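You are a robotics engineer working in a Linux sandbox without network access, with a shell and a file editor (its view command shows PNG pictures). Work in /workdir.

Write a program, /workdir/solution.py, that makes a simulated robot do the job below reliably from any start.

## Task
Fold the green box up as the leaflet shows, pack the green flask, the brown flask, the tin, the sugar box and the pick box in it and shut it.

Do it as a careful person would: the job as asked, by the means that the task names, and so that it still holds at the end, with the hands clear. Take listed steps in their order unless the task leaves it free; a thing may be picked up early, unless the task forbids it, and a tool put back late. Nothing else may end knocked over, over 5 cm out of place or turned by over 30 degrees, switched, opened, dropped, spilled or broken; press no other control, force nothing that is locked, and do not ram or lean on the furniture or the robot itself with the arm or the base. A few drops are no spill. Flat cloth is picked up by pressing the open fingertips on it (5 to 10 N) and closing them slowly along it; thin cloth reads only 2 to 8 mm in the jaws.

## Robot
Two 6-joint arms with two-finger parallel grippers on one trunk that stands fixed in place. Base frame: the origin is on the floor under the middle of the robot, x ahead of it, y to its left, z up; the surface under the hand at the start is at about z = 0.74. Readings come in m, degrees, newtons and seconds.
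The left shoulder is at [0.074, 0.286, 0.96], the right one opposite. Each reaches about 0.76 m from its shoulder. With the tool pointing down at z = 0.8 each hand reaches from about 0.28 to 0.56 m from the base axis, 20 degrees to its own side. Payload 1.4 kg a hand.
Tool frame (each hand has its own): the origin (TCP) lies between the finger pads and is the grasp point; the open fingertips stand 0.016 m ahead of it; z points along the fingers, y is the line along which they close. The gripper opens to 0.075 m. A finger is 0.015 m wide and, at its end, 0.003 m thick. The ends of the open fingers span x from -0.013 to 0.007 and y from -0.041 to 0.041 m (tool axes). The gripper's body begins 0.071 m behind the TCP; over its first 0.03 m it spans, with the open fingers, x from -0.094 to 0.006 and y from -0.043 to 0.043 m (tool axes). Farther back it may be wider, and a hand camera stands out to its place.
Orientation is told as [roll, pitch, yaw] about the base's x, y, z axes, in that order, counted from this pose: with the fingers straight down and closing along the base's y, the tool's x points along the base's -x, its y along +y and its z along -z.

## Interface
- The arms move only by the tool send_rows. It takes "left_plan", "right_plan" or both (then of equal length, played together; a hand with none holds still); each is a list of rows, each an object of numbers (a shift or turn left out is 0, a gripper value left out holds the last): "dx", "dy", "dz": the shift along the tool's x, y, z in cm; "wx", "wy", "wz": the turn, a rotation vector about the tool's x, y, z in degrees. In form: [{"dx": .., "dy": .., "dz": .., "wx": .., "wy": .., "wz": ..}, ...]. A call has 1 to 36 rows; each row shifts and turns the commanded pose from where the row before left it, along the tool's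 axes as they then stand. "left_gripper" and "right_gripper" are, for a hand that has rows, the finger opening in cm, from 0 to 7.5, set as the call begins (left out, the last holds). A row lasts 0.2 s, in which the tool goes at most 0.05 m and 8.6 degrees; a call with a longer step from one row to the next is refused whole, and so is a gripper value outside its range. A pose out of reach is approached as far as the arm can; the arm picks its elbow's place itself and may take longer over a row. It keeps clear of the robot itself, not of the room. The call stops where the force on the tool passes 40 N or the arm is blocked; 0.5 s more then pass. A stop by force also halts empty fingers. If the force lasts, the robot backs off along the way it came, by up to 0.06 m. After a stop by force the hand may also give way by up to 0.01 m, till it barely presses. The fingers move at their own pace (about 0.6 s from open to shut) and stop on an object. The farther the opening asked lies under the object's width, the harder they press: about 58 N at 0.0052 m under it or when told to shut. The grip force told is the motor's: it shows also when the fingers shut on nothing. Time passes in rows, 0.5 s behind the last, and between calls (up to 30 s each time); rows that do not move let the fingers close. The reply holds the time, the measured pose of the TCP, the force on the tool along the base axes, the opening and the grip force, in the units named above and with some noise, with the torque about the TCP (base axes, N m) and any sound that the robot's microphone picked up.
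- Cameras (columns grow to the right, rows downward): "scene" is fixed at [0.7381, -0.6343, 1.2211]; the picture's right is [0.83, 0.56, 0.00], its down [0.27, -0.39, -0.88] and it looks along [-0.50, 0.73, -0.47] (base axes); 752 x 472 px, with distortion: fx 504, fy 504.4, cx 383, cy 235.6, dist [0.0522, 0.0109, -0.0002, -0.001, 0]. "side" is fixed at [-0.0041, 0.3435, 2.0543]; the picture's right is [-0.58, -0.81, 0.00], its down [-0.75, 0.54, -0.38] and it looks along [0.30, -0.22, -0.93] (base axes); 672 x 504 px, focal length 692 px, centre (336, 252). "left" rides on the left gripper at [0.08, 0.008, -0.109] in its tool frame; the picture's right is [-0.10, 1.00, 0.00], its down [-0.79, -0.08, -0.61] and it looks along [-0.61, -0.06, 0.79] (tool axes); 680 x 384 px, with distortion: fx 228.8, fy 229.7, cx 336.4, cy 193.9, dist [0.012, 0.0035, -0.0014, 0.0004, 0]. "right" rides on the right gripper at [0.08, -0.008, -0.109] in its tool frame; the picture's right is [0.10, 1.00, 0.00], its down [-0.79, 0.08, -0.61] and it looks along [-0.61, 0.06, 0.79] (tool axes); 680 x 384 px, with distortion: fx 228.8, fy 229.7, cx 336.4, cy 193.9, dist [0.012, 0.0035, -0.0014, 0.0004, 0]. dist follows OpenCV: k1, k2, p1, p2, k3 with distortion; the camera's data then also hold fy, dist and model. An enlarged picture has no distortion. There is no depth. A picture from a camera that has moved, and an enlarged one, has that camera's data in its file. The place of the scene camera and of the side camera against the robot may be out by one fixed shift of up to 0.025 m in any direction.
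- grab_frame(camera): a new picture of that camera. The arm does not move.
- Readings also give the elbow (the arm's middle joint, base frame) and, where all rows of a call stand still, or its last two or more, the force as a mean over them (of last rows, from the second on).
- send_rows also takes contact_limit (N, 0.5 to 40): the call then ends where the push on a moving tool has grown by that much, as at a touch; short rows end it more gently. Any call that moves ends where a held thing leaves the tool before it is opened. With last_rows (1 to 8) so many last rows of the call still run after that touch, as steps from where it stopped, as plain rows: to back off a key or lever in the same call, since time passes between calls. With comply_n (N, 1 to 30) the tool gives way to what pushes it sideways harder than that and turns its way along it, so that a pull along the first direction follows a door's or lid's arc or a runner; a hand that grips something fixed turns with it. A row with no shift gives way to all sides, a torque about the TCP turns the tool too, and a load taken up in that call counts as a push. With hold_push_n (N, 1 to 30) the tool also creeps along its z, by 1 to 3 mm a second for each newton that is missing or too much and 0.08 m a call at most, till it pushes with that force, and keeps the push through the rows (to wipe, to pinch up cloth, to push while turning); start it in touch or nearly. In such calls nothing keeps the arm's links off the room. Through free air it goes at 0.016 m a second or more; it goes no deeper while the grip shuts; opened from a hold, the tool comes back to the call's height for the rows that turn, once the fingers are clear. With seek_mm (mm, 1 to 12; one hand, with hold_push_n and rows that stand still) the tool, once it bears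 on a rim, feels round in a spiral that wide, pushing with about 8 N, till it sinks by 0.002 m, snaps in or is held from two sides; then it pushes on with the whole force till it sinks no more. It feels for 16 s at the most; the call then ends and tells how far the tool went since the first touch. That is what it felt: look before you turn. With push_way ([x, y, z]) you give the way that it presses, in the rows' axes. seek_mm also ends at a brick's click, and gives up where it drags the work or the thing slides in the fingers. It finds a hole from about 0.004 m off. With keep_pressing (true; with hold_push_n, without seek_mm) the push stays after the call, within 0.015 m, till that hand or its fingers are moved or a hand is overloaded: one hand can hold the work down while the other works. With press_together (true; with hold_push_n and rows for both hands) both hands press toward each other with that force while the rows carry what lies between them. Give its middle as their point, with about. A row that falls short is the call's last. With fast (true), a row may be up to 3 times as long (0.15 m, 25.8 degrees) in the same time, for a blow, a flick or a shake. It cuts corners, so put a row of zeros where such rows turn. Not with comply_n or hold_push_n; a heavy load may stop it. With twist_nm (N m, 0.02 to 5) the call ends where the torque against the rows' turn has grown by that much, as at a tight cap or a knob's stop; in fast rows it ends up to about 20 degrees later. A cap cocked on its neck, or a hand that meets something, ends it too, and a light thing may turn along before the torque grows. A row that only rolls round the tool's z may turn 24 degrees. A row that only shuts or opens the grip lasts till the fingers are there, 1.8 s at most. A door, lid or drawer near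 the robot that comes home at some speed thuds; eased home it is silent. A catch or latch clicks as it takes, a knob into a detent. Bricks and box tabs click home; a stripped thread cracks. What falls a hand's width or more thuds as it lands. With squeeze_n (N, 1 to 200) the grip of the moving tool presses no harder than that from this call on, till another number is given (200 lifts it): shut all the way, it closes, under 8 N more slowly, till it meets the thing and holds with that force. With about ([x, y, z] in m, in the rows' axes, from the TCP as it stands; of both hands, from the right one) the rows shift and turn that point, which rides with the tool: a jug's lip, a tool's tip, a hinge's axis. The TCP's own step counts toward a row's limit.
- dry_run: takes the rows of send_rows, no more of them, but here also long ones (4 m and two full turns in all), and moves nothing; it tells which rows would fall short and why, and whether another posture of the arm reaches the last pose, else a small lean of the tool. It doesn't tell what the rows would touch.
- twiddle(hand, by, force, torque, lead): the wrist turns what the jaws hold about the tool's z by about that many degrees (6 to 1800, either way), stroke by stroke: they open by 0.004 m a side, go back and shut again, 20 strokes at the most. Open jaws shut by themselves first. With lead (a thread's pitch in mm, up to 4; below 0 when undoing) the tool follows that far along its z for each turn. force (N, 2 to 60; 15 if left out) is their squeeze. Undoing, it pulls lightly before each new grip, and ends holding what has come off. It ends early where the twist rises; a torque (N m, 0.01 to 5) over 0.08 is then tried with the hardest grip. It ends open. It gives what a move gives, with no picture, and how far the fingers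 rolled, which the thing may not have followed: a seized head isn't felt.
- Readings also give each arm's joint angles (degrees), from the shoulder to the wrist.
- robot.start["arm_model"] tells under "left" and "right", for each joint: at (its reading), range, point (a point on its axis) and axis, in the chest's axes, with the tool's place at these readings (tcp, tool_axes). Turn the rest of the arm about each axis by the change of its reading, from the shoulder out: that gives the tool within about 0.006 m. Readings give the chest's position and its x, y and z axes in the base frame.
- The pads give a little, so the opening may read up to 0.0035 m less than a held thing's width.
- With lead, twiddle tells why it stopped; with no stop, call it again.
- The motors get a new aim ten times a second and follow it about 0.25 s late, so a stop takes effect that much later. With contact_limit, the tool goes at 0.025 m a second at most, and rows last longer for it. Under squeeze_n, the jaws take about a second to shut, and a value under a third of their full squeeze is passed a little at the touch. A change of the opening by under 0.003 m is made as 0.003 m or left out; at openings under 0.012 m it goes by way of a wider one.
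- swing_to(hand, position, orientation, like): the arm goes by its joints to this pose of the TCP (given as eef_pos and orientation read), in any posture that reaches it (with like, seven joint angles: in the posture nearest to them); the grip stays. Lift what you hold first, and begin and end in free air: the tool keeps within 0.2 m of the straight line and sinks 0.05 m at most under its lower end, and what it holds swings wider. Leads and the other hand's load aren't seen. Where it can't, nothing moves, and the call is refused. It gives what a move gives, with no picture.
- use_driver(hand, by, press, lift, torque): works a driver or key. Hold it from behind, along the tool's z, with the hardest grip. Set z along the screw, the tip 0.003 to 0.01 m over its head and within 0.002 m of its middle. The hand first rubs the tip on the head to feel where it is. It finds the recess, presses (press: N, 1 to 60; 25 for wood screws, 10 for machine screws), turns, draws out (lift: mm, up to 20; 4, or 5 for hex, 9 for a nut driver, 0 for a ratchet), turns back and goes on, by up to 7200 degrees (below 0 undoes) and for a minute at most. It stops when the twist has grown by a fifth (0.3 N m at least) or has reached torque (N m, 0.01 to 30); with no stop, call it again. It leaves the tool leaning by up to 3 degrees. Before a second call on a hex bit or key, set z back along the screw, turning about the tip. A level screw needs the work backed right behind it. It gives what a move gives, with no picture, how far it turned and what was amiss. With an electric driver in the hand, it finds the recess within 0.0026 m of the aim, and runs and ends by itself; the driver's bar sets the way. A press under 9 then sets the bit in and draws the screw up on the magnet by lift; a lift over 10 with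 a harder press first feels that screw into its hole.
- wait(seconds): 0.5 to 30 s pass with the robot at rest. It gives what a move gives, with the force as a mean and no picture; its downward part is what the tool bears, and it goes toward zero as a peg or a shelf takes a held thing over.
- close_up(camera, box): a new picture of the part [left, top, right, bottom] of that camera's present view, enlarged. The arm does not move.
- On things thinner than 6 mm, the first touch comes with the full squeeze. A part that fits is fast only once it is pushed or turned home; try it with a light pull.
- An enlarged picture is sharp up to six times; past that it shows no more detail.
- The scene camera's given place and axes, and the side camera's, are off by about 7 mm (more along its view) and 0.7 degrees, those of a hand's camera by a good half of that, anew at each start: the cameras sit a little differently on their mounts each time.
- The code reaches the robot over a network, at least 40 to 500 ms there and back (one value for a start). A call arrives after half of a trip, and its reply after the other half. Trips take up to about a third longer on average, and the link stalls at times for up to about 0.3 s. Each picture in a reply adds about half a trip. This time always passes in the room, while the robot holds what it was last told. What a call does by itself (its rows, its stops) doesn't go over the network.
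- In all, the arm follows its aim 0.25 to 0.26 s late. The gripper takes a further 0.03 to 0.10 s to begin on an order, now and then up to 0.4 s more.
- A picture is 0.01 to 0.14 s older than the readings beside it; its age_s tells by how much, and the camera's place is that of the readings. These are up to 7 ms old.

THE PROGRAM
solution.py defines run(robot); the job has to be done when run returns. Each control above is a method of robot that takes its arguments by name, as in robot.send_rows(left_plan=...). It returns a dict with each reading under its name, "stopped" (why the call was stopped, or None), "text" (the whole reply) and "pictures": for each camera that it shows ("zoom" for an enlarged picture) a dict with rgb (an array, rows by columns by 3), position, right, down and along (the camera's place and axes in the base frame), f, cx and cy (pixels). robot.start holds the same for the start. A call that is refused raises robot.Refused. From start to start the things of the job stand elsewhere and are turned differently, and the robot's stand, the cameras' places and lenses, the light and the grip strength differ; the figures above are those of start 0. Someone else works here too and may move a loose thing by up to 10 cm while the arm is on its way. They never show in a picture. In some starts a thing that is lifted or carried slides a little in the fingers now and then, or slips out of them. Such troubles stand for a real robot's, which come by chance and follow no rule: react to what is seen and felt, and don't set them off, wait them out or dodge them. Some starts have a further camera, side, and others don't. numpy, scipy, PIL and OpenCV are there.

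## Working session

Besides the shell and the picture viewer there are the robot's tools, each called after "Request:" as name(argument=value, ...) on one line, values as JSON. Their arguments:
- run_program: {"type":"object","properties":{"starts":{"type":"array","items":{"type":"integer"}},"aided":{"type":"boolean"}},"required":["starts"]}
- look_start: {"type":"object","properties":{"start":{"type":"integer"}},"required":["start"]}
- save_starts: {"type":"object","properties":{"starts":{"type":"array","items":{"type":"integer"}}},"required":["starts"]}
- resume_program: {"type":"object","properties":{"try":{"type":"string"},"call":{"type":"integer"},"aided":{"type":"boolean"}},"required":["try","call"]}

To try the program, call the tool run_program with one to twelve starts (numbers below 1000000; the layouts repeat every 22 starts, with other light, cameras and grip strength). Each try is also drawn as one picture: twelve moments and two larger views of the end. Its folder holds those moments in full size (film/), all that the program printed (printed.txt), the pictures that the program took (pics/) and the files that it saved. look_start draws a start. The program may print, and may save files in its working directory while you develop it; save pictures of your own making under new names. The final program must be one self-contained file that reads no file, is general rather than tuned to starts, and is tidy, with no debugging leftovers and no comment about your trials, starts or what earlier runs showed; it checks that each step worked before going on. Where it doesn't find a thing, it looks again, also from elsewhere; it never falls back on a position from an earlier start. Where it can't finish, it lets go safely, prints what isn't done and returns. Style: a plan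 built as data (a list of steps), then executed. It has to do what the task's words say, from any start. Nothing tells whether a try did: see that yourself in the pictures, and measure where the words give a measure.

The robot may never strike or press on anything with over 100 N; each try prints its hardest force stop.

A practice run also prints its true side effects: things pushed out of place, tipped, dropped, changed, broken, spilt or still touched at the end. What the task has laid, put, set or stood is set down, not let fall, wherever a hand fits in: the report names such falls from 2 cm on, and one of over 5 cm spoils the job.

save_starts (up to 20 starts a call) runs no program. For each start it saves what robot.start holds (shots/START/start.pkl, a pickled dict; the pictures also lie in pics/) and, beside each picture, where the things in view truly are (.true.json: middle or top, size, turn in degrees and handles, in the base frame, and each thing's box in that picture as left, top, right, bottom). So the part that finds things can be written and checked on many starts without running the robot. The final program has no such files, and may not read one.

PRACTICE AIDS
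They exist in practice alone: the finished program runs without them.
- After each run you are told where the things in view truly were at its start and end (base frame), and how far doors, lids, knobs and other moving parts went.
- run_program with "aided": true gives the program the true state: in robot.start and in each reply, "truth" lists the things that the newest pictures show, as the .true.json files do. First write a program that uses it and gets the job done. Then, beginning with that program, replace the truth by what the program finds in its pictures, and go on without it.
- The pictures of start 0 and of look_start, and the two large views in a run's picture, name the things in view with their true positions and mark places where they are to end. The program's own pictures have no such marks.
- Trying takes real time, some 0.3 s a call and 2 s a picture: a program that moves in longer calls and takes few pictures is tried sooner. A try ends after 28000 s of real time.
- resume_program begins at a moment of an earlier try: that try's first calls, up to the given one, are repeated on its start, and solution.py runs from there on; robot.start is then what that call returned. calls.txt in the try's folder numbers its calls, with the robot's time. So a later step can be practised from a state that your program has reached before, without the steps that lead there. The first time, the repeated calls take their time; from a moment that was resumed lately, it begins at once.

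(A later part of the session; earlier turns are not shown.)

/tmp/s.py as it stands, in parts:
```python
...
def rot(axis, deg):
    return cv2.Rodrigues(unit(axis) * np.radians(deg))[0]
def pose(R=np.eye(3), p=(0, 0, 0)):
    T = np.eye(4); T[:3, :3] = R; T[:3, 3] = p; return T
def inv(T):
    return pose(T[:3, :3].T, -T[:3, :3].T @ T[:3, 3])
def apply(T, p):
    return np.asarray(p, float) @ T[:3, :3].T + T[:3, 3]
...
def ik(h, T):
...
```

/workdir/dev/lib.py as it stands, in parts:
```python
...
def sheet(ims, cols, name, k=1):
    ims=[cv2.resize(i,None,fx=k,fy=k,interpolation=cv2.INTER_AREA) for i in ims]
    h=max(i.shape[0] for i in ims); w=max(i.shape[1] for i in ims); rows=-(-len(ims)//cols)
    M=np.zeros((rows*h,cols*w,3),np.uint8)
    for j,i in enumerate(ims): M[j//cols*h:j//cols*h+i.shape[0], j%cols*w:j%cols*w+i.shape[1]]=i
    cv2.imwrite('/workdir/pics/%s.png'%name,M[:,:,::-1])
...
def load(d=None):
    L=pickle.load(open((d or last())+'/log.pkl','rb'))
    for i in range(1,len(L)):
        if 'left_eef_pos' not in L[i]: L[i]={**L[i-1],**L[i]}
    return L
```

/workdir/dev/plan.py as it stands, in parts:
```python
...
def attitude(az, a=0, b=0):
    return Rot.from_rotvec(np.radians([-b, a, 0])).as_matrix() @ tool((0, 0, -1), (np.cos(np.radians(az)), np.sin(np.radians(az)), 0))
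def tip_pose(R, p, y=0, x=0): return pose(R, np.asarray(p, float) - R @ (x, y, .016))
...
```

```bash
cd /workdir && cat dev/job.py dev/exp.py dev/mk.sh dev/e5.py
```

```text
def lean_pose(h, p, tilt, spin=0, lean=0):
    e = unit((np.asarray(p) - [.06, .3 if h == "left" else -.3, 0]) * [1, 1, 0])
    return tip_pose(rot(np.cross(e, UP), tilt) @ rot(e, lean) @ rot(UP, spin) @ tool(-UP, -e), p)
PARK = {"left": tip_pose(attitude(200), (.3, .45, .92)), "right": tip_pose(attitude(180), (.33, -.3, .95))}
class Crease:
    """A panel's hinge as it lies in the room, at a place along it."""
    def __init__(self, F, name, along):
        parent, at, axis, _ = PANELS[name]; R = F[parent][:3, :3]
        a = np.array([*axis, 0.]); d = np.cross(UP, a); c = np.array([*at, 0]) / 1000
        self.length = ((OUTLINE[name] - c) @ d).max()
        self.at = apply(F[parent], np.where(a != 0, along, c)); self.flat, self.up, self.axis = R @ d, R @ UP, R @ a
    def out(self, angle): return rot(self.axis, angle) @ self.flat
    def inward(self, angle): return rot(self.axis, angle) @ self.up
def touching(R, p, push):
    """The pose in which the end of the shut fingers touches p, pushing that way."""
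    y, x = abs(R[:, 1] @ push), abs(R[:, 0] @ push)
    return tip_pose(R, p - push * (.003 * y + .006 * x))
class Job(Hands):
    def __init__(self, robot):
        super().__init__(robot); self.angles = {}
    def see_flat(self, h):
        pic = self.picture(h, "cal"); C = self.camera(h)
        X, _ = find_blank(pic, C, self.B)
        if X is None: return
        C2, n, total = fit_camera(pic, frames(self.B, {}), self.B @ X, reaches=(6, 4, 3))
        if n > 60 and n > .55 * total: self.arm[h].learn(self.q(h), C2)
        if n < .55 * total: print("cal", h, n, total, np.round((C2 @ inv(self.arm[h].mount()) - C @ inv(self.arm[h].mount()))[:3, 3] * 1000))
    def find(self):
        P = self.robot.start["pictures"]; self.fixed = {c: P[c] for c in ("scene", "side") if c in P}
        flat = frames(np.eye(4), {})
        X = {c: fit_camera(P[c], flat, find_blank(P[c], cam_pose(P[c]))[0], reaches=(6, 4, 3))[0] for c in ("left", "scene")}
        B = level(cam_pose(P["scene"]) @ inv(X["scene"])); tip = (B @ X["left"] @ inv(cam_mount("left")))[:3, 3]
        B[:2, 3] += (read_pose(self.r, "left")[:3, 3] - tip)[:2]; self.B = B
        self.arm["left"].learn(self.q("left"), B @ X["left"])
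    def calibrate(self, h, views):
        for u, v, z, spin, lean, tilt in views:
            self.go(**{h: Way(lean_pose(h, apply(self.B, (u, v, z)), tilt, spin, lean), free=True, rest=1)}); self.see_flat(h)
    def drag(self, to, press=20):
        G = tip_pose(attitude(180), (0, -.05, .0014)); down = -press * UP
        pull = down + press * .5 * unit((to @ G - self.B @ G)[:3, 3])
        self.go(self.over("left", shifted(self.B @ G, .01 * UP)) + [Way(self.B @ G, speed=.03), Way(None, down, rest=1)], grips={"left": .075})
        self.go([Way(None, pull), Way(to @ G, pull, .06, rest=1), Way(None, down), Way(None), Way(shifted(to @ G, .06 * UP))]); self.B = to
    def hold(self, h, at, att, force=20):
        T = self.B @ tip_pose(attitude(*att), (*at, .0014))
        self.go(**{h: self.over(h, shifted(T, .012 * UP)) + [Way(T, speed=.03), Way(None, -force * UP, rest=1)]}, grips={h: 0})
    def park(self, h):
        self.go(**{h: self.over(h, PARK[h])[:3]})
    def pinch(self, h, name, along, att, peak=42, press=20, push=5, squeeze=11, length=None, height=.09, slide=.008, behind=.009):
        """Takes the flat panel between its edge and its crease and rolls it up a little."""
        c = Crease(frames(self.B, self.angles), name, along); R = self.B[:3, :3] @ attitude(*att); L = length or c.length
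        s = np.sign(R[:, 1] @ c.flat); w = L + behind; edge = c.at + c.flat * L - UP * THICK / 2; down = -press * UP - c.flat * push
        def bear(k): return (0, -s * k * w / 2, TIP[2])
        def landing(roll, gap, z=0): return tip_pose(rot(c.axis, roll) @ R, edge + c.flat * gap + UP * z, s * w / 2)
        def rolled(roll, z=0): return tip_pose(rot(c.axis, roll) @ R, c.at - c.flat * behind + UP * (THICK / 2 + z), -s * w / 2)
        self.go(**{h: self.over(h, landing(-6, slide, .015), height) + [Way(None)]}, grips={h: w}, squeeze_n=200); self.settle(h); self.show(h, "hover", [name])
        self.go(**{h: [Way(landing(-6, slide), speed=.03), Way(None, -4 * UP, at=bear(-1)), Way(landing(-6, -.001), -4 * UP - c.flat * 4, .03, rest=1, at=bear(-1))]}); self.show(h, "slid", [name])
        self.go(**{h: Way(rolled(-4), down, at=bear(.4))}); self.show(h, "press", [name])
        self.go(**{h: Way(None, down, rest=4, at=bear(.4))}, grips={h: L - .009}, squeeze_n=squeeze); self.show(h, "close %.0f" % self.r[h + "_gripper_force"], [name])
        self.go(**{h: [Way(rolled(r), down, at=bear(np.interp(r, (-4, -1), (.4, 1)))) for r in (*range(-3, 5), 6, 9, *np.linspace(14, peak, 6))]}); self.show(h, "roll %.0f" % self.r[h + "_gripper_force"], [name, "top", "inner"])
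        held = self.width(h) > L - .0075
        self.go(**{h: [Way(None, at=bear(1)), Way(rolled(peak, .01)), Way(rolled(peak / 2, .03)), Way(rolled(0, .04))]}, grips={h: .075}, squeeze_n=200); self.show(h, "off", [name])
        self.angles[name] = 15
    def sweep(self, h, name, along, att, angles, need=3.5, cap=7, extra=0, length=None, height=.09, w=.075, only=None, dwell=8, stay=False, clear=.009, firm=0):
        """Pushes the raised panel round its crease with the inside of one finger."""
        c = Crease(frames(self.B, self.angles), name, along); R = self.B[:3, :3] @ attitude(*att); start = self.angles[name]; L = length or c.length
        y = np.sign(R[:, 1] @ c.flat) * w / 2 if w else -np.sign(R[:, 1] @ c.flat) * .003; tip = (0, y, TIP[2]); depth = min(.013, L * np.sin(np.radians(start)))
        def at(a, gap=0):
            if a < 89: return tip_pose(R, c.at + c.out(a) * L + c.flat * (gap + .001) - UP * depth, y)
            return tip_pose(R, c.at + c.out(a) * (L - .012) - c.inward(a) * (THICK / 2 + gap), y)
        def force(a, f): return c.inward(a) * f * min(1, .2 + (a - start) / 50) - c.out(a) * np.interp(a, (45, 80), (3.5, 0))
        self.go(**{h: self.over(h, shifted(at(start, clear), .012 * UP), height)}, grips={h: w}); self.settle(h)
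        ways = [Way(at(start, clear), speed=.04), Way(at(start), force(start, need), .03, at=tip)]; last = start
        for end in angles:
            self.go(**{h: ways + [Way(at(a), force(a, need), .05, at=tip) for a in np.linspace(last, end, int((end - last) / 15) + 2)[1:]]}); last = end; ways = []
            self.show(h, "sweep %d" % end, only or [name])
            if end >= 90: need = np.clip(self.felt(h) @ c.inward(end) + (extra if end == angles[-2] else 0), 1, cap)
        if stay: return
        if firm:
            def level(ways):
                self.go(**{h: ways + [Way(at(firm - 3), c.inward(163) * 8, .03, rest=1, at=tip)]})
                return apply(self.now(h), tip)[2]
            top = level([]); self.show(h, "light", only or [name, name + " front ear"])
            for f in (22, 26, 29, 31, 33, 33):
                sunk = top - level([Way(at(firm), c.inward(163) * f, .03, rest=3, at=tip)]); self.show(h, "firm %d sunk %.1f" % (f, sunk * 1000), only or [name, name + " front ear"])
                if sunk > (L - .012) * (np.sin(np.radians(139)) - np.sin(np.radians(firm))): break
            last = firm
        self.take(self.robot.wait(seconds=dwell)); self.show(h, 'dwelt', only or [name, name + " front ear"])
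        back = np.linspace(last, 90, 4)[1:]
        self.go(**{h: [Way(at(a, .002), force(a, need) * (a - 90) / (last - 90), .06, at=tip) for a in back] + [Way(at(90, .015)), Way(shifted(at(90, .015), .04 * UP))]}); self.show(h, "free", only or [name, name + " front ear"])
        self.angles[name] = last * .57
    def turn_ear(self, h, name, peak=140, lean=90):
        """Takes the ear between the fingers and turns it in about its crease."""
        side = name.split()[0]; s = 1 if side == "far" else -1
        c = Crease(frames(self.B, {side: lean}), name, s * .1354); start = self.angles.get(name, 0); down = -np.sign(c.axis[2]) * c.axis
        def at(a, z=0): return tip_pose(tool(down, s * c.out(max(a, 0))), c.at + c.out(a) * (.037 + s * .009) - down * z)
        self.go(**{h: self.over(h, at(start, .035))}, grips={h: .035}); self.settle(h)
        self.go(**{h: Way(at(start), speed=.05)}); self.go(grips={h: .004}); self.show(h, "fork", [name, side])
        self.go(**{h: [Way(at(a)) for a in np.linspace(start, peak, 11)[1:]]}); self.show(h, "turned", [name, side])
        self.take(self.robot.wait(seconds=5)); self.show(h, "dwelt", [name, side])
        self.go(**{h: [Way(at(a)) for a in np.linspace(peak, 80, 6)[1:]]})
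        self.go(**{h: [Way(None), Way(at(80, .05))]}, grips={h: .014}); self.show(h, "free", [name, side])
        self.angles[name] = peak - 60
    def press_ear(self, h, name, peak=163):
        """Presses the turned ear on toward its side wall with the shut fingers."""
        side = name.split()[0]; s = 1 if side == "far" else -1; start = self.angles[name]
        c = Crease(frames(self.B, {side: 89}), name, s * .1454); down = -np.sign(c.axis[2]) * c.axis
        def at(a, gap=0, z=0, push=0): return Way(tip_pose(tool(down, s * c.out(a)), c.at + c.out(a) * (.034 + s * .004) - c.inward(a) * (.008 + gap) - down * z), c.inward(a) * push)
        self.go(**{h: self.over(h, at(start, .009, .025).pose)}, grips={h: 0}); self.settle(h)
        self.go(**{h: [at(start, .009), at(start)] + [at(a, push=np.interp(a, (start, peak), (.5, 1.5))) for a in np.linspace(start, peak, 8)[1:]]}); self.show(h, "pressed", [name, side])
        self.take(self.robot.wait(seconds=5))
        self.go(**{h: [at(a) for a in np.linspace(peak, 85, 5)[1:]] + [at(85, .005), at(85, .005, .035)]}); self.show(h, "free", [name, side])
    def roll_in(self, h, along=-.02):
        """Holds the upright front wall with one finger and rolls the inner wall down with the other."""
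        R = self.B[:3, :3] @ attitude(180); u, v = self.B[:3, 0], self.B[:3, 1]; N = ["front", "top", "inner", "far", "far front ear", "near", "near front ear"]
        def at(roll, w, z, push=0, down=0, k=1, lean=4): return Way(tip_pose(rot(u, -roll) @ R, apply(self.B, (along, .0832 + z * np.radians(lean), z)), w / 2), -v * push - UP * down, .04, at=(0, k * w / 2, TIP[2]))
        self.go(**{h: at(45, .075, .049, 2.5)}); self.show(h, "rolled", N)
        for w in (.062, .05, .038): self.go(**{h: at(45, w, .049, 2.5)}, grips={h: w})
        self.show(h, "over", N)
        self.go(**{h: at(20, .038, .046, 1.5, 3, -1)}); self.show(h, "20", N)
        self.go(**{h: at(0, .038, .043, 0, 4, -1)}); self.show(h, "down", N)
        for w, z in ((.031, .03), (.024, .018)):
            self.go(**{h: at(0, w, z, 0, 4, -1)}, grips={h: w}); self.show(h, "w%d" % (w * 1000), N)
        self.go(**{h: at(0, .015, .016, 0, 2, -1)}, grips={h: .015}); self.show(h, "w15", N)
        self.go(**{h: [at(0, .009, .016, lean=0), Way(None, rest=2)]}, grips={h: 0}, squeeze_n=15); self.show(h, "sq15", N)
        self.go(**{h: Way(None, rest=3)}, grips={h: 0}, squeeze_n=30); self.show(h, "sq30", N)
    def fold_back(self, h, to, peak=72):
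        """Takes the tray by its front wall and tips it over onto the lid, which stays on the table."""
        G = tip_pose(attitude(180, -15, 0), (0, .0783, .026)); c = np.array([0, -.0816, 0]); N = ["back", "lid", "front", "top", "inner"]
        def at(B, a): R = rot((1, 0, 0), a); return B @ pose(p=(0, .0011 * a, 0)) @ pose(R, c - R @ c) @ G
        self.go(**{h: self.over(h, shifted(self.B @ G, .045 * UP))}, grips={h: .035}, squeeze_n=200); self.settle(h)
        self.go(**{h: Way(self.B @ G, speed=.05)}); self.go(**{h: Way(None, rest=5)}, grips={h: 0}, squeeze_n=30); self.show(h, "grip", N)
        for part in ((10, 20, 30), (45, 60, peak)):
            self.go(**{h: [Way(at(self.B, a), -UP * 2) for a in part]}); self.show(h, "tipped", N)
        self.take(self.robot.wait(seconds=6)); self.show(h, "dwelt", N)
        self.go(**{h: [Way(at(blend(to, self.B, a / peak), a)) for a in np.linspace(peak, 0, 6)[1:]]}); self.show(h, "down", N); self.B = to
        self.go(**{h: [Way(None, rest=2), Way(shifted(to @ G, .06 * UP))]}, grips={h: .035}, squeeze_n=200); self.show(h, "free", N)
def true_name(n): return n[10:].replace("left", "far").replace("right", "near").replace("lid wing", "wing").replace("lid flap", "flap").replace(" side", "").replace("wall top", "top").replace(" wall", "")
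class Rig(Job):
    calls0 = 0; off = None
    def mark(s, name):
        d = {k: v for k, v in s.__dict__.items() if k not in ("robot", "log", "r")}; d["arm"] = {h: a.__dict__ for h, a in s.arm.items()}; d["calls"] = s.calls0 + len(s.log)
        pickle.dump(d, open("ck_%s.pkl" % name, "wb")); print("ck", name, d["calls"])
    def restore(s, path):
        d = pickle.load(open("/workdir/runs/" + path, "rb"))
        for h, a in d.pop("arm").items(): s.arm[h].__dict__.update(a)
        s.__dict__.update(d); s.calls0 = d["calls"]
        s.force = {h: np.r_[f, TIP][:6] for h, f in s.force.items()}; s.lead = {h: np.clip(f, -1, 1) for h, f in s.lead.items()}
        if "left_eef_pos" not in s.r: s.r = s.robot.wait(seconds=.5); s.calls0 += 1
    def zoom(s, P, size, tag="v", cam="scene"):
        p = s.fixed[cam]; H, W = p["rgb"].shape[:2]; P = apply(s.B, P)
        c = project(p, P); k = size * p["f"] / np.linalg.norm(P - p["position"]) / 2
        b = [max(0, c[0] - k * W / H), max(0, c[1] - k), min(W, c[0] + k * W / H), min(H, c[1] + k)]
        return s.take(s.robot.close_up(camera=cam, box=[int(v) for v in b]), tag)["pictures"]["zoom"]
    def truth(s):
        T = (s.log[-1] if s.log else s.r).get("truth", []); b = [t for t in T if t["name"] == "green box"]
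        return (pose(rot(UP, b[0]["yaw"] + 180), (*b[0]["centre"][:2], .7414)) if b else None), {true_name(t["name"]): t["now"] for t in T if "now" in t}, (b[0] if b else None)
    def peek(s):
        B, a, _ = s.truth(); s.last_truth = a
        if B is not None: s.B = s.off @ B
        s.angles.update(a)
    quiet = ()
    def show(s, h, tag="", only=None):
        if any(tag.startswith(q) for q in s.quiet): return
        T = inv(s.B) @ s.now(h); G = inv(s.B) @ s.goal(h); B, a, b = s.truth(); r = lambda v, k=1000: " ".join("%.0f" % (x * k) for x in v)
        box = "" if B is None or s.off is None else "box %s %.0f t%d" % (r((inv(s.B) @ s.off @ B)[:2, 3]), rotvec((inv(s.B) @ s.off @ B)[:3, :3])[2], b["tilt"])
        print(tag, "tip", r(apply(T, s.force[h][3:])), "err", r(apply(T, s.force[h][3:]) - apply(G, s.force[h][3:])), "F", " ".join("%.1f" % x for x in s.felt(h)), "w%.0f" % (s.width(h) * 1000), box, "|", ", ".join("%s=%.0f" % (k, v) for k, v in sorted(a.items()) if (k in only if only else abs(v) > 2)), *[l for l in s.r.get("text", "").splitlines() if "sound" in l.lower() or "click" in l.lower()])
    def save(s): pickle.dump(s.log, open("log.pkl", "wb"))
def guarded(f):
    def run(robot):
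        import traceback
        g = Rig(robot)
        try: f(g)
        except Exception as e: print("FAILED", repr(e), [(t.name, t.lineno) for t in traceback.extract_tb(e.__traceback__)][1:4])
        g.save()
    return run
#!/bin/bash
cd /workdir; cat dev/kin.py dev/model.py dev/core.py dev/hands.py dev/job.py dev/exp.py "$@" > solution.py
@guarded
def run(g):
    g.restore("054_start0/ck_wing1.pkl"); g.quiet = ("hover", "off", "held", "sweep 100", "dwelt")
    def look(cam, *names):
        keep = dict(g.angles); g.picture(cam); g.peek()
        for n in names: g.angles[n] = max(g.angles[n], 10)
    look("scene"); g.park("left"); g.hold("right", (-.07, -.31), (330, -10, -15))
    g.sweep("left", "far wing", -.215, (270, 0, 0), (100, 162), height=.07, need=6)
    for n in ("far back ear", "near back ear"): look("side"); g.press_ear("left", n)
    g.park("left"); g.hold("right", (.07, -.31), (225, -15, -25)); look("side"); g.mark("ears")
    g.pinch("left", "near wing", -.228, (255, 0, 0)); look("left", "near wing")
    g.sweep("left", "near wing", -.228, (255, 0, 0), (100, 162), height=.03, need=6); g.park("right"); look("scene"); g.mark("wing2")
    g.pinch("left", "flap", -.02, (180, 0, 0)); look("scene", "flap")
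    g.hold("left", (0, .0), (180, 0, 5)); look("scene", "flap"); g.mark("pinched")
    g.sweep("right", "flap", -.02, (180, -15, -10), (100, 116), height=.08, need=5); g.park("right"); look("scene"); g.mark("flap")
    g.fold_back("left", pose(p=(.39, .33, g.B[2, 3]))); g.park("left"); look("scene"); g.show("left"); g.mark("back"); g.zoom((0, -.08, .08), .4)
```

```bash
cd /workdir && cat dev/mock.py dev/lib.py dev/v.py dev/e3.py dev/e4.py dev/plan.py; ls runs/056_start0 runs/056_start0/pics | head -60; ls start0/pics; cat shots/0/pics/000_scene.true.json | head -c 3500
```

```text
"""Ideal robot, to catch crashes and reach problems: mock.py RUN_DIR [log index] ; env A="far=20,..." sets the truth angles, BOX=x,y"""
import sys, os, runpy
exec(open('/workdir/dev/lib.py').read())
if sys.argv[1].startswith('shots'): L=[pickle.load(open(sys.argv[1]+'/start.pkl','rb'))]
else: L=load(sys.argv[1])
k=int(sys.argv[2]) if len(sys.argv)>2 else len(L)
NAMES=["right side","left side","front wall","wall top","inner wall","back wall","lid","lid flap"]+[s+p for s in("left ","right ") for p in("front ear","back ear","lid wing")]
class R:
    class Refused(Exception): pass
    def __init__(s):
        s.start=dict(L[min(k,len(L))-1]); s.cmd={h:read_pose(s.start,h) for h in HANDS}; s.r=dict(s.start); s.n=0; s.rows=0
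        s.pics={**pickle.load(open('/workdir/shots/0/start.pkl','rb'))['pictures'],**{c:p for l in L[:k] for c,p in l['pictures'].items()}}
        T={t['name']:dict(t) for l in L[:k] for t in l.get('truth',[])}
        T.setdefault('green box',dict(name='green box',centre=[.371,.251,.741],yaw=-179,tilt=0))
        for n in NAMES:
            T.setdefault('green box '+n,dict(name='green box '+n,now=0))
            if T['green box '+n]['now']<5: T['green box '+n]['now']=float(os.environ.get('A',0)) if 'side' in n or 'wing' in n or 'flap' in n else 0
        s.start['truth']=list(T.values()); T={k:dict(v) for k,v in T.items()}
        if os.environ.get('BOX'): T['green box']['centre']=[*eval(os.environ['BOX']),.741]; T['green box']['yaw']=180
        s.r['truth']=[]
    def put(s,h): s.r[h+'_eef_pos']=list(s.cmd[h][:3,3]); s.r[h+'_orientation']=list(Rot.from_matrix(s.cmd[h][:3,:3]@DOWN).as_euler('xyz',degrees=True))
    def send_rows(s,**a):
        s.n+=1; s.rows+=len(a.get('left_plan') or a['right_plan'])
        for h in HANDS:
            for r in a.get(h+'_plan',[]):
                d=[r.get(x,0) for x in('dx','dy','dz','wx','wy','wz')]
                assert np.linalg.norm(d[:3])<=5 and np.linalg.norm(d[3:])<=8.6,d
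                s.cmd[h]=nudge(s.cmd[h],np.r_[np.array(d[:3])/100,np.radians(d[3:])])
            s.put(h)
            if h+'_gripper' in a: s.r[h+'_gripper_width']=a[h+'_gripper']/100
        return dict(s.r,pictures={},stopped=None,text='')
    def dry_run(s,**a): return dict(text="")
    def wait(s,seconds): return dict(s.r,pictures={},stopped=None)
    def grab_frame(s,camera):
        p=dict(s.pics.get(camera) or next(iter(s.pics.values()))); p['rgb']=p['rgb']*0; p.pop('green',0)
        return dict(pictures={camera:p},stopped=None,truth=s.r['truth'])
    def close_up(s,camera,box): return dict(pictures={'zoom':next(iter(s.pics.values()))},stopped=None,truth=s.r['truth'])
os.makedirs('/tmp/mock',exist_ok=True); os.chdir('/tmp/mock')
import io, contextlib
buf=io.StringIO(); r=R(); t0=time.time()
try:
    with contextlib.redirect_stdout(buf): runpy.run_path('/workdir/solution.py')['run'](r)
finally:
    print('mock calls',r.n,'rows',r.rows,'cpu %.0f'%(time.time()-t0),'| last:',buf.getvalue().splitlines()[-1:])
import os, sys
for f in ('kin','model','core'): exec(open('/workdir/dev/%s.py'%f).read())
def sheet(ims, cols, name, k=1):
    ims=[cv2.resize(i,None,fx=k,fy=k,interpolation=cv2.INTER_AREA) for i in ims]
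    h=max(i.shape[0] for i in ims); w=max(i.shape[1] for i in ims); rows=-(-len(ims)//cols)
    M=np.zeros((rows*h,cols*w,3),np.uint8)
    for j,i in enumerate(ims): M[j//cols*h:j//cols*h+i.shape[0], j%cols*w:j%cols*w+i.shape[1]]=i
    cv2.imwrite('/workdir/pics/%s.png'%name,M[:,:,::-1])
def true_box(l):
    b=[t for t in l["truth"] if t["name"]=="green box"][0]
    return pose(rot([0,0,1], b["yaw"] + 180), (*b["centre"][:2], .7414))
def last(k=1):
    import glob
    return sorted(glob.glob('/workdir/runs/*'))[-k]
def load(d=None):
    L=pickle.load(open((d or last())+'/log.pkl','rb'))
    for i in range(1,len(L)):
        if 'left_eef_pos' not in L[i]: L[i]={**L[i-1],**L[i]}
    return L
exec(open('/workdir/dev/lib.py').read())
tag=sys.argv[1] if len(sys.argv)>1 else 'v'; cols=int(sys.argv[2]) if len(sys.argv)>2 else 3; k=float(sys.argv[3]) if len(sys.argv)>3 else .6
L=load(sys.argv[4] if len(sys.argv)>4 else None); ims=[]
for l in L:
    if l['tag'].startswith(tag):
        for p in l['pictures'].values():
            im=(255*(p['rgb']/255.)**.75).astype(np.uint8); cv2.putText(im,l['tag'],(5,25),0,.8,(255,255,0),2); ims.append(im)
sheet(ims,cols,'v',k)
@guarded
def run(g):
    g.quiet = ("hover", "press", "off", "sweep", "close")
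    g.find(); g.off = g.B @ inv(g.truth()[0])
    g.calibrate("left", [(-.06, .05, .12, 0, 0, 15), (0, -.05, .1, 60, 0, 10)])
    g.drag(pose(p=(.395, .36, g.B[2, 3]))); g.picture("scene"); g.peek(); print("B", g.B[:3, 3], rotvec(g.B[:3, :3]))
    g.calibrate("left", [(-.06, .05, .12, 0, 0, 15), (.1, -.02, .1, 85, 0, 10), (-.1, -.05, .1, 85, 0, 10), (.0, -.1, .1, -75, 20, 10), (0.1, -.2, .1, 0, -25, 35)])
    g.park("left")
    g.calibrate("right", [(-.08, -.3, .14, 0, 0, 25), (-.03, -.25, .1, 70, 0, 30), (0, -.2, .1, -70, 15, 35), (0, -.15, .1, 0, -20, 45)])
    g.mark("flat")
    for name, at, hatt, firm in (("near", (0, -.19), (180, -21, -21), (12, 20, 28)), ("far", (-.03, -.19), (330, -7, -14), (24,))):
        g.hold("right", at, hatt); g.picture("scene"); g.peek()
        g.pinch("left", name, -.02, (270, 0, 0)); g.picture("left"); g.peek()
        g.sweep("left", name, -.02, (270, 0, 0), (100, 138), height=.03, extra=1, firm=firm); g.park("left")
    g.picture("scene"); g.peek(); g.mark("sides")
@guarded
def run(g):
    g.restore("048_start0/ck_sides.pkl"); h = "left"; g.quiet = ("hover", "press", "off", "slid", "held", "dwelt", "sweep 60", "sweep 100", "sweep 45", "sweep 70", "rolled", "fork", "turned")
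    N = ["front", "top", "inner", "far", "far front ear", "near", "near front ear"]
    g.hold("right", (-.02, -.26), (180, -10, -15)); g.picture("side"); g.peek()
    g.pinch(h, "inner", -.025, (180, 0, 0), length=.0502, behind=.002, peak=45); g.picture("left"); g.peek(); assert g.angles["inner"] > 9 or "mock" in __import__("os").getcwd(); inner = g.angles["inner"]; g.park(h); g.mark("inner0")
    for name in ("far front ear", "near front ear", "near back ear", "far back ear"):
        g.picture("side"); g.peek(); g.turn_ear(h, name)
    g.park(h); g.picture("side"); g.peek(); g.show(h); g.angles.update(top=0, inner=inner); g.mark("ears")
    g.sweep(h, "inner", -.025, (180, 0, 0), (60, 100, 140), length=.0502, height=.03, only=N[:3], dwell=6); g.mark("inner"); g.peek(); assert g.angles["top"] < 45
    g.angles.update(front=0); g.pinch(h, "front", -.025, (180, 0, 0), length=.0616, slide=.02, height=.07, behind=.004); g.peek(); g.mark("front0")
    g.sweep(h, "front", -.02, (180, 0, 0), (45, 70, 85), length=.0616, height=.03, only=N, stay=True, clear=.015); g.mark("front")
    g.roll_in(h); g.mark("squeezed"); g.zoom((0, .05, .03), .2)
    g.go([Way(None), Way(shifted(g.goal("left"), .08 * UP))], grips={"left": .03}, squeeze_n=200); g.show("left", "open"); g.park("left"); g.park("right"); g.picture("side"); g.show("left"); g.mark("tray"); g.zoom((0, .0, .03), .3); g.picture("left", "v")
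"""Offline: clearance model of the arms, to choose attitudes."""
exec(open('/workdir/dev/lib.py').read())
from scipy.spatial.distance import cdist
import itertools, functools
@functools.lru_cache(None)
def hand_spheres(h, w):
    S = []; w = w * 1000
    for s in (-1, 1):
        for z in (1.5, 10, 20, 30, 41, 52, 66):
            t = np.interp(z, (0, 30, 52, 62), (3, 12, 18, 26)); x0 = np.interp(z, (0, 41, 56, 62), (-7, -48, -72, -94)); r = min(t / 2, 7)
            for x in np.linspace(6 - r, x0 + r, int((6 - x0) / 12) + 2):
                for y in {r, t - r}: S.append((x, s * (w / 2 + y), 16 - z, r))
        S += [(x, s * (w / 2 + 20), -62, 10) for x in (-4, -20, -36)]
    S += [(x, y, -80, 10) for x in np.linspace(-4, -84, 5) for y in (-33, -11, 11, 33)] + [(-84, 0, -100, 14)]
    S += [(-44, 0, z, 29) for z in (-105, -130, -155, -180)] + [(80, 8 if h == "left" else -8, -109, 16), (55, 0, -112, 7), (35, 0, -112, 7), (15, 0, -112, 7)]
    return np.array(S) / 1000
def spheres(h, T, w=0):
    q, m = ik(h, T); S = hand_spheres(h, w); _, P, A = fk(h, q, True)
    out = np.cross(A[3], P[4] - P[3]); out /= np.linalg.norm(out); out *= np.sign(out @ (P[3] - P[2]) + 1e-9) if 0 else 1
    a5 = A[4] * (1 if h == "left" else -1)
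    arm = [(*(P[4] + a5 * .063), .038), (*(P[4] * .4 + P[3] * .6 + a5 * .045), .035)] + [(*(P[3] * t + P[2] * (1 - t)), .04) for t in np.linspace(0, 1, 6)] + [(*(P[1] * t + P[2] * (1 - t)), .04) for t in np.linspace(.2, 1, 5)]
    return np.vstack([np.column_stack([apply(T, S[:, :3]), S[:, 3]]), arm]), q, m
def gap(A, B): return (cdist(A[:, :3], B[:, :3]) - A[:, 3:] - B[:, 3]).min()
def plate_gap(S):
    S = S[:-5]; d = np.maximum(np.abs(S[:, :3] - [0, 0, .89]) - [.15, .45, .03], 0)
    return (np.linalg.norm(d, axis=1) - S[:, 3]).min()
@functools.lru_cache(None)
def panel_points(n):
    o = OUTLINE[n]; g = np.array([(u, v, 0) for u in np.arange(o[:, 0].min(), o[:, 0].max(), .012) for v in np.arange(o[:, 1].min(), o[:, 1].max(), .012)])
    return np.vstack([g[inside(o, g)], S_POINT[S_PANEL == list(PANELS).index(n)]])
def box_spheres(B, angles, skip=()):
    F = frames(B, angles); P = np.vstack([apply(F[n], panel_points(n)) for n in PANELS if n not in skip])
    P = P[P[:, 2] > TABLE + .008]
    return np.column_stack([P, np.full(len(P), .0014)]) if len(P) else np.array([[9, 9, 9, 0.]])
def attitude(az, a=0, b=0):
    return Rot.from_rotvec(np.radians([-b, a, 0])).as_matrix() @ tool((0, 0, -1), (np.cos(np.radians(az)), np.sin(np.radians(az)), 0))
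def tip_pose(R, p, y=0, x=0): return pose(R, np.asarray(p, float) - R @ (x, y, .016))
def score(h, att, pts, B, w=0):
    """-> joint margin (deg; elbow counted from 32), plate gap mm, table gap of the body mm, spheres"""
    out = [spheres(h, B @ tip_pose(attitude(*att), p), w) for p in pts]
    m = min(min(o[2], o[1][2] - 32 + 8) for o in out); S = [o[0] for o in out]
    body = min((s[:, 2] - s[:, 3])[np.linalg.norm(s[:, :3] - apply(B, p), axis=1) > .065].min() for s, p in zip(S, pts)) - TABLE
    return m, min(plate_gap(s) for s in S) * 1000, body * 1000, np.vstack(S)
BS = [pose(p=(x, .36, .7414)) for x in (.37, .43)]
def search(h, pts, azs, As, Bs, w=0, need=6):
    res = []
    for att in itertools.product(azs, As, Bs):
        r = []
        for B in BS:
            r.append(score(h, att, pts, B, w))
            if r[-1][0] < need or r[-1][1] < 22 or r[-1][2] < 15: break
        else: res.append((att, min(x[0] for x in r), min(x[1] for x in r), [x[3] for x in r]))
    return res
def pair(pushers, holders, n=4):
    out = []
    for p in pushers:
        for at, k in holders:
            g = min(gap(a, b) for a, b in zip(p[3], k[3])) * 1000
            out.append((min(g, 55) + .5 * min(p[1], 20) + .5 * min(k[1], 20) - .35 * np.hypot(*p[0][1:]) - .2 * np.hypot(*k[0][1:]), p[0], round(p[1]), round(p[2]), at, k[0], round(k[1]), round(g)))
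    for o in sorted(out, reverse=True)[:n]: print("  push", o[1], "margin", o[2], "plate", o[3], "| hold", o[4], o[5], "margin", o[6], "gap", o[7])
runs/056_start0:
calls.txt
ck_back.pkl
ck_ears.pkl
ck_flap.pkl
ck_pinched.pkl
ck_wing2.pkl
film
film.png
log.pkl
pics
printed.txt
solution.py

runs/056_start0/pics:
237_scene.json
237_scene.png
238_scene.json
238_scene.png
249_side.json
249_side.png
257_side.json
257_side.png
266_side.json
266_side.png
273_left.json
273_left.png
281_scene.json
281_scene.png
288_scene.json
288_scene.png
290_scene.json
290_scene.png
298_scene.json
298_scene.png
310_scene.json
310_scene.png
311_zoom.json
311_zoom.png
000_left.json
000_left.png
000_right.json
000_right.png
000_scene.json
000_scene.png
000_side.json
000_side.png
{"time_s": 0.0, "things": [{"name": "green box", "centre": [0.371, 0.251, 0.741], "size": [0.213, 0.163, 0.003], "yaw": -179.0, "tilt": 0, "foot_top_z": [0.74, 0.743], "box": [409, 201, 538, 260]}, {"name": "green flask", "centre": [0.387, -0.256, 0.758], "size": [0.094, 0.04, 0.02], "yaw": -86.0, "tilt": 0, "foot_top_z": [0.748, 0.768], "box": [291, 336, 349, 393]}, {"name": "green box inside", "top": [0.371, 0.249, 0.743], "size": [0.186, 0.126], "yaw": -179.0}, {"name": "brown flask", "centre": [0.311, -0.262, 0.758], "size": [0.094, 0.04, 0.02], "yaw": -86.0, "tilt": 0, "foot_top_z": [0.748, 0.768], "box": [244, 319, 304, 372]}, {"name": "tin", "centre": [0.519, -0.201, 0.757], "size": [0.049, 0.049, 0.019], "yaw": -86.0, "tilt": 0, "foot_top_z": [0.748, 0.767], "box": [408, 364, 448, 404]}, {"name": "sugar box", "centre": [0.526, -0.291, 0.758], "size": [0.056, 0.04, 0.02], "yaw": -86.0, "tilt": 0, "foot_top_z": [0.748, 0.768], "box": [364, 404, 421, 467]}, {"name": "pick box", "centre": [0.456, -0.251, 0.757], "size":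 [0.085, 0.028, 0.018], "yaw": -86.0, "tilt": 0, "foot_top_z": [0.748, 0.766], "box": [334, 357, 389, 419]}, {"name": "green box right lid wing", "centre": [0.251, 0.035, 0.741], "handles": [[0.234, 0.022, 0.741]], "moves": "turns", "axis": [-0.01, 1.0, 0.0], "pivot": [0.271, 0.039, 0.741], "now": 0.0, "shut_open": [90.0, 0.0], "box": [338, 239, 395, 272]}, {"name": "green box lid", "centre": [0.373, 0.04, 0.741], "moves": "turns", "axis": [-1.0, -0.01, 0.0], "pivot": [0.372, 0.116, 0.741], "now": 0.0, "shut_open": [90.0, 0.0], "box": [349, 239, 495, 316]}, {"name": "green box right back ear", "centre": [0.239, 0.142, 0.741], "handles": [[0.244, 0.119, 0.741]], "moves": "turns", "axis": [-1.0, -0.01, 0.0], "pivot": [0.238, 0.171, 0.741], "now": 0.0, "shut_open": [90.0, 0.0], "box": [377, 221, 409, 240]}, {"name": "green box back wall", "centre": [0.372, 0.143, 0.741], "moves": "turns", "axis": [-1.0, -0.01, 0.0], "pivot": [0.372, 0.169, 0.741], "now": -0.0, "shut_open": [90.0, 0.0], "box": [395, 228, 509, 272]}, {"name": "green box lid flap", "centre": [0.374, -0.059, 0.741], "handles": [[0.374, -0.074, 0.741]], "moves": "turns", "axis": [-1.0, -0.01, 0.0], "pivot": [0.374, -0.037, 0.741], "now": 0.0, "shut_open": [90.0, 0.0], "box": [342, 275, 453, 327]}, {"name": "kit goods board", "centre": [0.418, -0.254, 0.744], "size": [0.17, 0.29, 0.008], "yaw": -86.0, "tilt": 0, "foot_top_z": [0.74, 0.748], "box": [203, 312, 469, 477]}, {"name": "green box right side", "centre": [0.238, 0.25, 0.741], "moves": "turns", "axis": [-0.01, 1.0, 0.0], "pivot": [0.264, 0.25, 0.741], "now": 0.0, "shut_open": [90.0, 0.0], "box": [388, 196, 444, 228]}, {"name": "green box left lid wing", "centre": [0.496, 0.038, 0.741], "handles": [[0.512, 0.026, 0.741]], "moves": "turns", "axis": [0.01, -1.0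, 0.0], "pivot": [0.475, 0.041, 0.741], "now": 0.0, "shut_open": [90.0, 0.0], "box": [458, 272, 508, 318]}, {"name": "green box left back ear", "centre": [0.505, 0.145, 0.741], "handles": [[0.495, 0.122, 0.741]], "moves": "turns", "axis": [-1.0, -0.01, 0.0], "pivot": [0.506, 0.174, 0.741], "now": 0.0, "shut_open": [90.0, 0.0], "box": [498, 259, 536, 281]}]}
```

View /workdir/start0/pics/000_scene.png

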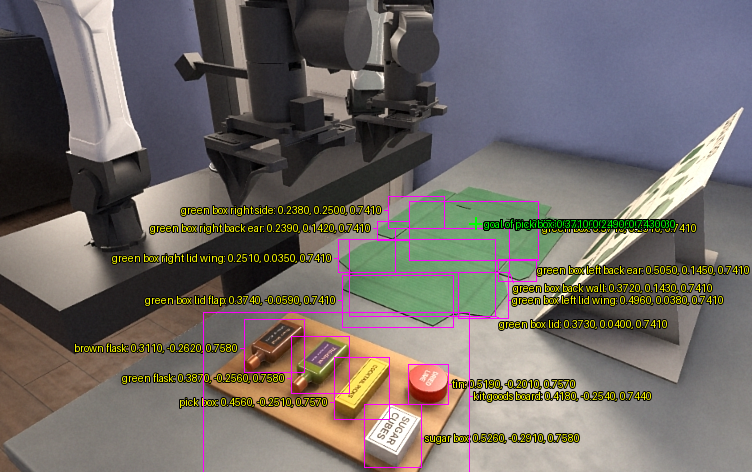

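View /workdir/runs/056_start0/pics/311_zoom.png

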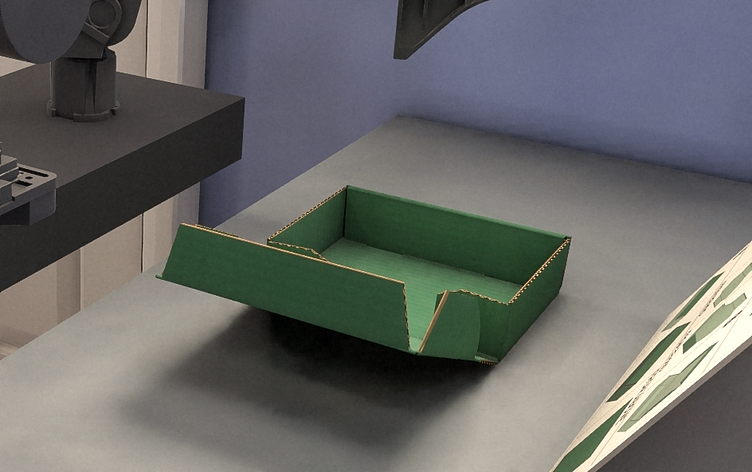

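View /workdir/runs/056_start0/pics/310_scene.png

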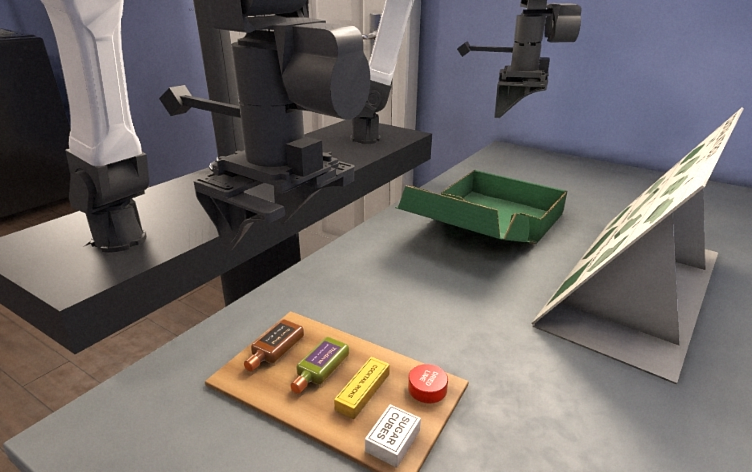

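```bash
cd /workdir && cat > dev/p4.py <<'EOF'
exec(open('/workdir/dev/plan.py').read())
import json, glob
G=["green flask","brown flask","tin","sugar box","pick box"]
for s in range(20):
    T={}
    for f in glob.glob('shots/%d/pics/*.true.json'%s):
        for t in json.load(open(f))['things']: T[t['name']]=t
    out=[]
    for n in G:
        if n not in T: out.append('   --   '); continue
        c=np.array(T[n]['centre']); c[2]=.752; d=np.hypot(c[0]-.06,c[1]+.3); best=None
        for k in ((0,180) if 'flask' in n or 'pick' in n else range(0,360,90) if 'sugar' in n else range(0,360,30)):
            az=T[n]['yaw']+k; R0=attitude(az)
            for t in range(-50,36,2):
              for sk in (-8,-4,0,4,8):
                R=rot(R0[:,1],t)@rot(R0[:,0],sk)@R0
                q,m=ik('right',tip_pose(R,c+[0,0,.01]))
                if m>4 and q[2]>36:
                    cost=abs(t)+5*abs(sk)
                    if best is None or cost<best[0]: best=(cost,t,sk)
        out.append('%.2f:%s'%(d,'%3d/%d'%best[1:] if best else ' XXX'))
    b=T.get('kit goods board'); print(s,*out,'| board',b['centre'][:2],b['yaw'], '| box',T['green box']['centre'][:2])
    if s in (0,3):
        Bd=pose(rot((0,0,1),b['yaw']),b['centre']); print('   rel',[(np.round(apply(inv(Bd),T[n]['centre'])[:2],3).tolist(),T[n]['yaw']-b['yaw']) for n in G if n in T])
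EOF
python3 dev/p4.py
```

```text
0 0.33:  0/0 0.25:  0/0 0.47:  0/0 0.47:  0/0 0.40:  0/0 | board [0.418, -0.254] -86.0 | box [0.371, 0.251]
   rel [([-0.0, -0.031], 0.0), ([0.001, -0.107], 0.0), ([-0.046, 0.104], 0.0), ([0.044, 0.105], 0.0), ([-0.0, 0.038], 0.0)]Traceback (most recent call last):
  File "/workdir/dev/p4.py", line 22, in <module>
    b=T.get('kit goods board'); print(s,*out,'| board',b['centre'][:2],b['yaw'], '| box',T['green box']['centre'][:2])
                                                       ~^^^^^^^^^^
TypeError: 'NoneType' object is not subscriptable
```

```bash
cd /workdir && sed -i "s/b=T.get('kit goods board');/b=T.get('kit goods board',dict(centre=[0,0,0],yaw=0));/; s/if s in (0,3):/if s in (0,2,3,4) and b['yaw']:/" dev/p4.py && python3 dev/p4.py
```

```text
0 0.33:  0/0 0.25:  0/0 0.47:  0/0 0.47:  0/0 0.40:  0/0 | board [0.418, -0.254] -86.0 | box [0.371, 0.251]
   rel [([-0.0, -0.031], 0.0), ([0.001, -0.107], 0.0), ([-0.046, 0.104], 0.0), ([0.044, 0.105], 0.0), ([-0.0, 0.038], 0.0)]
1 0.48:  0/0 0.55:  6/0 0.34:  0/0 0.39:  0/0 0.42:  0/0 | board [0, 0] 0 | box [0.437, 0.349]
2 0.34:  0/0 0.27:  0/0 0.48:  0/0 0.46:  0/0 0.40:  0/0 | board [0, 0] 0 | box [0.402, 0.261]
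3 0.38:  0/0 0.31:  0/0 0.53:  0/0 0.51:  0/0 0.45:  0/0 | board [0, 0] 0 | box [0.463, 0.248]
4 0.47:  0/0 0.55:  0/4 0.36:  0/0 0.33:  0/0 0.41:  0/0 | board [0, 0] 0 | box [0.366, 0.305]
5 0.29:  0/0 0.22:  0/0 0.42:  0/0 0.44:  0/0 0.36:  0/0 | board [0.374, -0.381] -93.0 | box [0.377, 0.145]
6 0.42:  0/0 0.36:  0/0 0.56: 14/0 0.53:  0/0 0.48:  0/0 | board [0, 0] 0 | box [0.463, 0.338]
7 0.45:  0/0 0.39:  0/0 0.59:-26/0 0.56:-18/0 0.51:  0/0 | board [0.539, -0.284] -115.0 | box [0.499, 0.258]
8 0.41:  0/0 0.49:  0/0 0.29:  0/0 0.27:  0/0 0.34:  0/0 | board [0, 0] 0 | box [0.434, 0.259]
9 0.37:  0/0 0.41:  0/0 0.29:  0/0 0.38:  0/0 0.35:  0/0 | board [0.411, -0.378] 8.0 | box [0.418, 0.164]
10 0.38:  0/0 0.46:  0/0 0.26:  0/0 0.25:  0/0 0.32:  0/0 | board [0.409, -0.246] 103.0 | box [0.34, 0.255]
11 0.25:  0/0 0.25:  0/0 0.26:  0/0 0.34:  0/0 0.27:  0/0 | board [0.31, -0.237] 1.0 | box [0.406, 0.259]
12 0.37:  0/0 0.29:  0/0 0.51:  0/0 0.51:  0/0 0.44:  0/0 | board [0, 0] 0 | box [0.481, 0.203]
13 0.43:  0/0 0.35:  0/0 0.56: 10/0 0.57:-22/0 0.49:  0/0 | board [0, 0] 0 | box [0.485, 0.259]
14 0.32:  0/0 0.25:  0/0 0.45:  0/0 0.47:  0/0 0.39:  0/0 | board [0.409, -0.353] -85.0 | box [0.412, 0.144]
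15 0.44:  0/0 0.51:  0/0 0.30:  0/0 0.33:  0/0 0.37:  0/0 | board [0, 0] 0 | box [0.43, 0.241]
16 0.36:  0/0 0.28:  0/0 0.50:  0/0 0.50:  0/0 0.43:  0/0 | board [0.449, -0.317] -95.0 | box [0.476, 0.214]
17 0.44:  0/0 0.51:  0/0 0.36:  0/0 0.30:  0/0 0.38:  0/0 | board [0.473, -0.326] 116.0 | box [0.424, 0.205]
18 0.46:  0/0 0.54:  0/4 0.35:  0/0 0.32:  0/0 0.40:  0/0 | board [0, 0] 0 | box [0.457, 0.21]
19 0.31:  0/0 0.23:  0/0 0.45:  0/0 0.45:  0/0 0.38:  0/0 | board [0.398, -0.294] -89.0 | box [0.464, 0.143]
```

```bash
cd /workdir && cat > dev/t1.py <<'EOF'
exec(open('/workdir/dev/lib.py').read())
import json, glob
G=["green flask","brown flask","tin","sugar box","pick box"]
ims=[]
for s in range(20):
    S=pickle.load(open('shots/%d/start.pkl'%s,'rb')); p=S['pictures']['right']
    ims.append(p['rgb'][:,100:580])
sheet(ims,5,'v',.66)
EOF
python3 dev/t1.py
```

```text
(no output)
```

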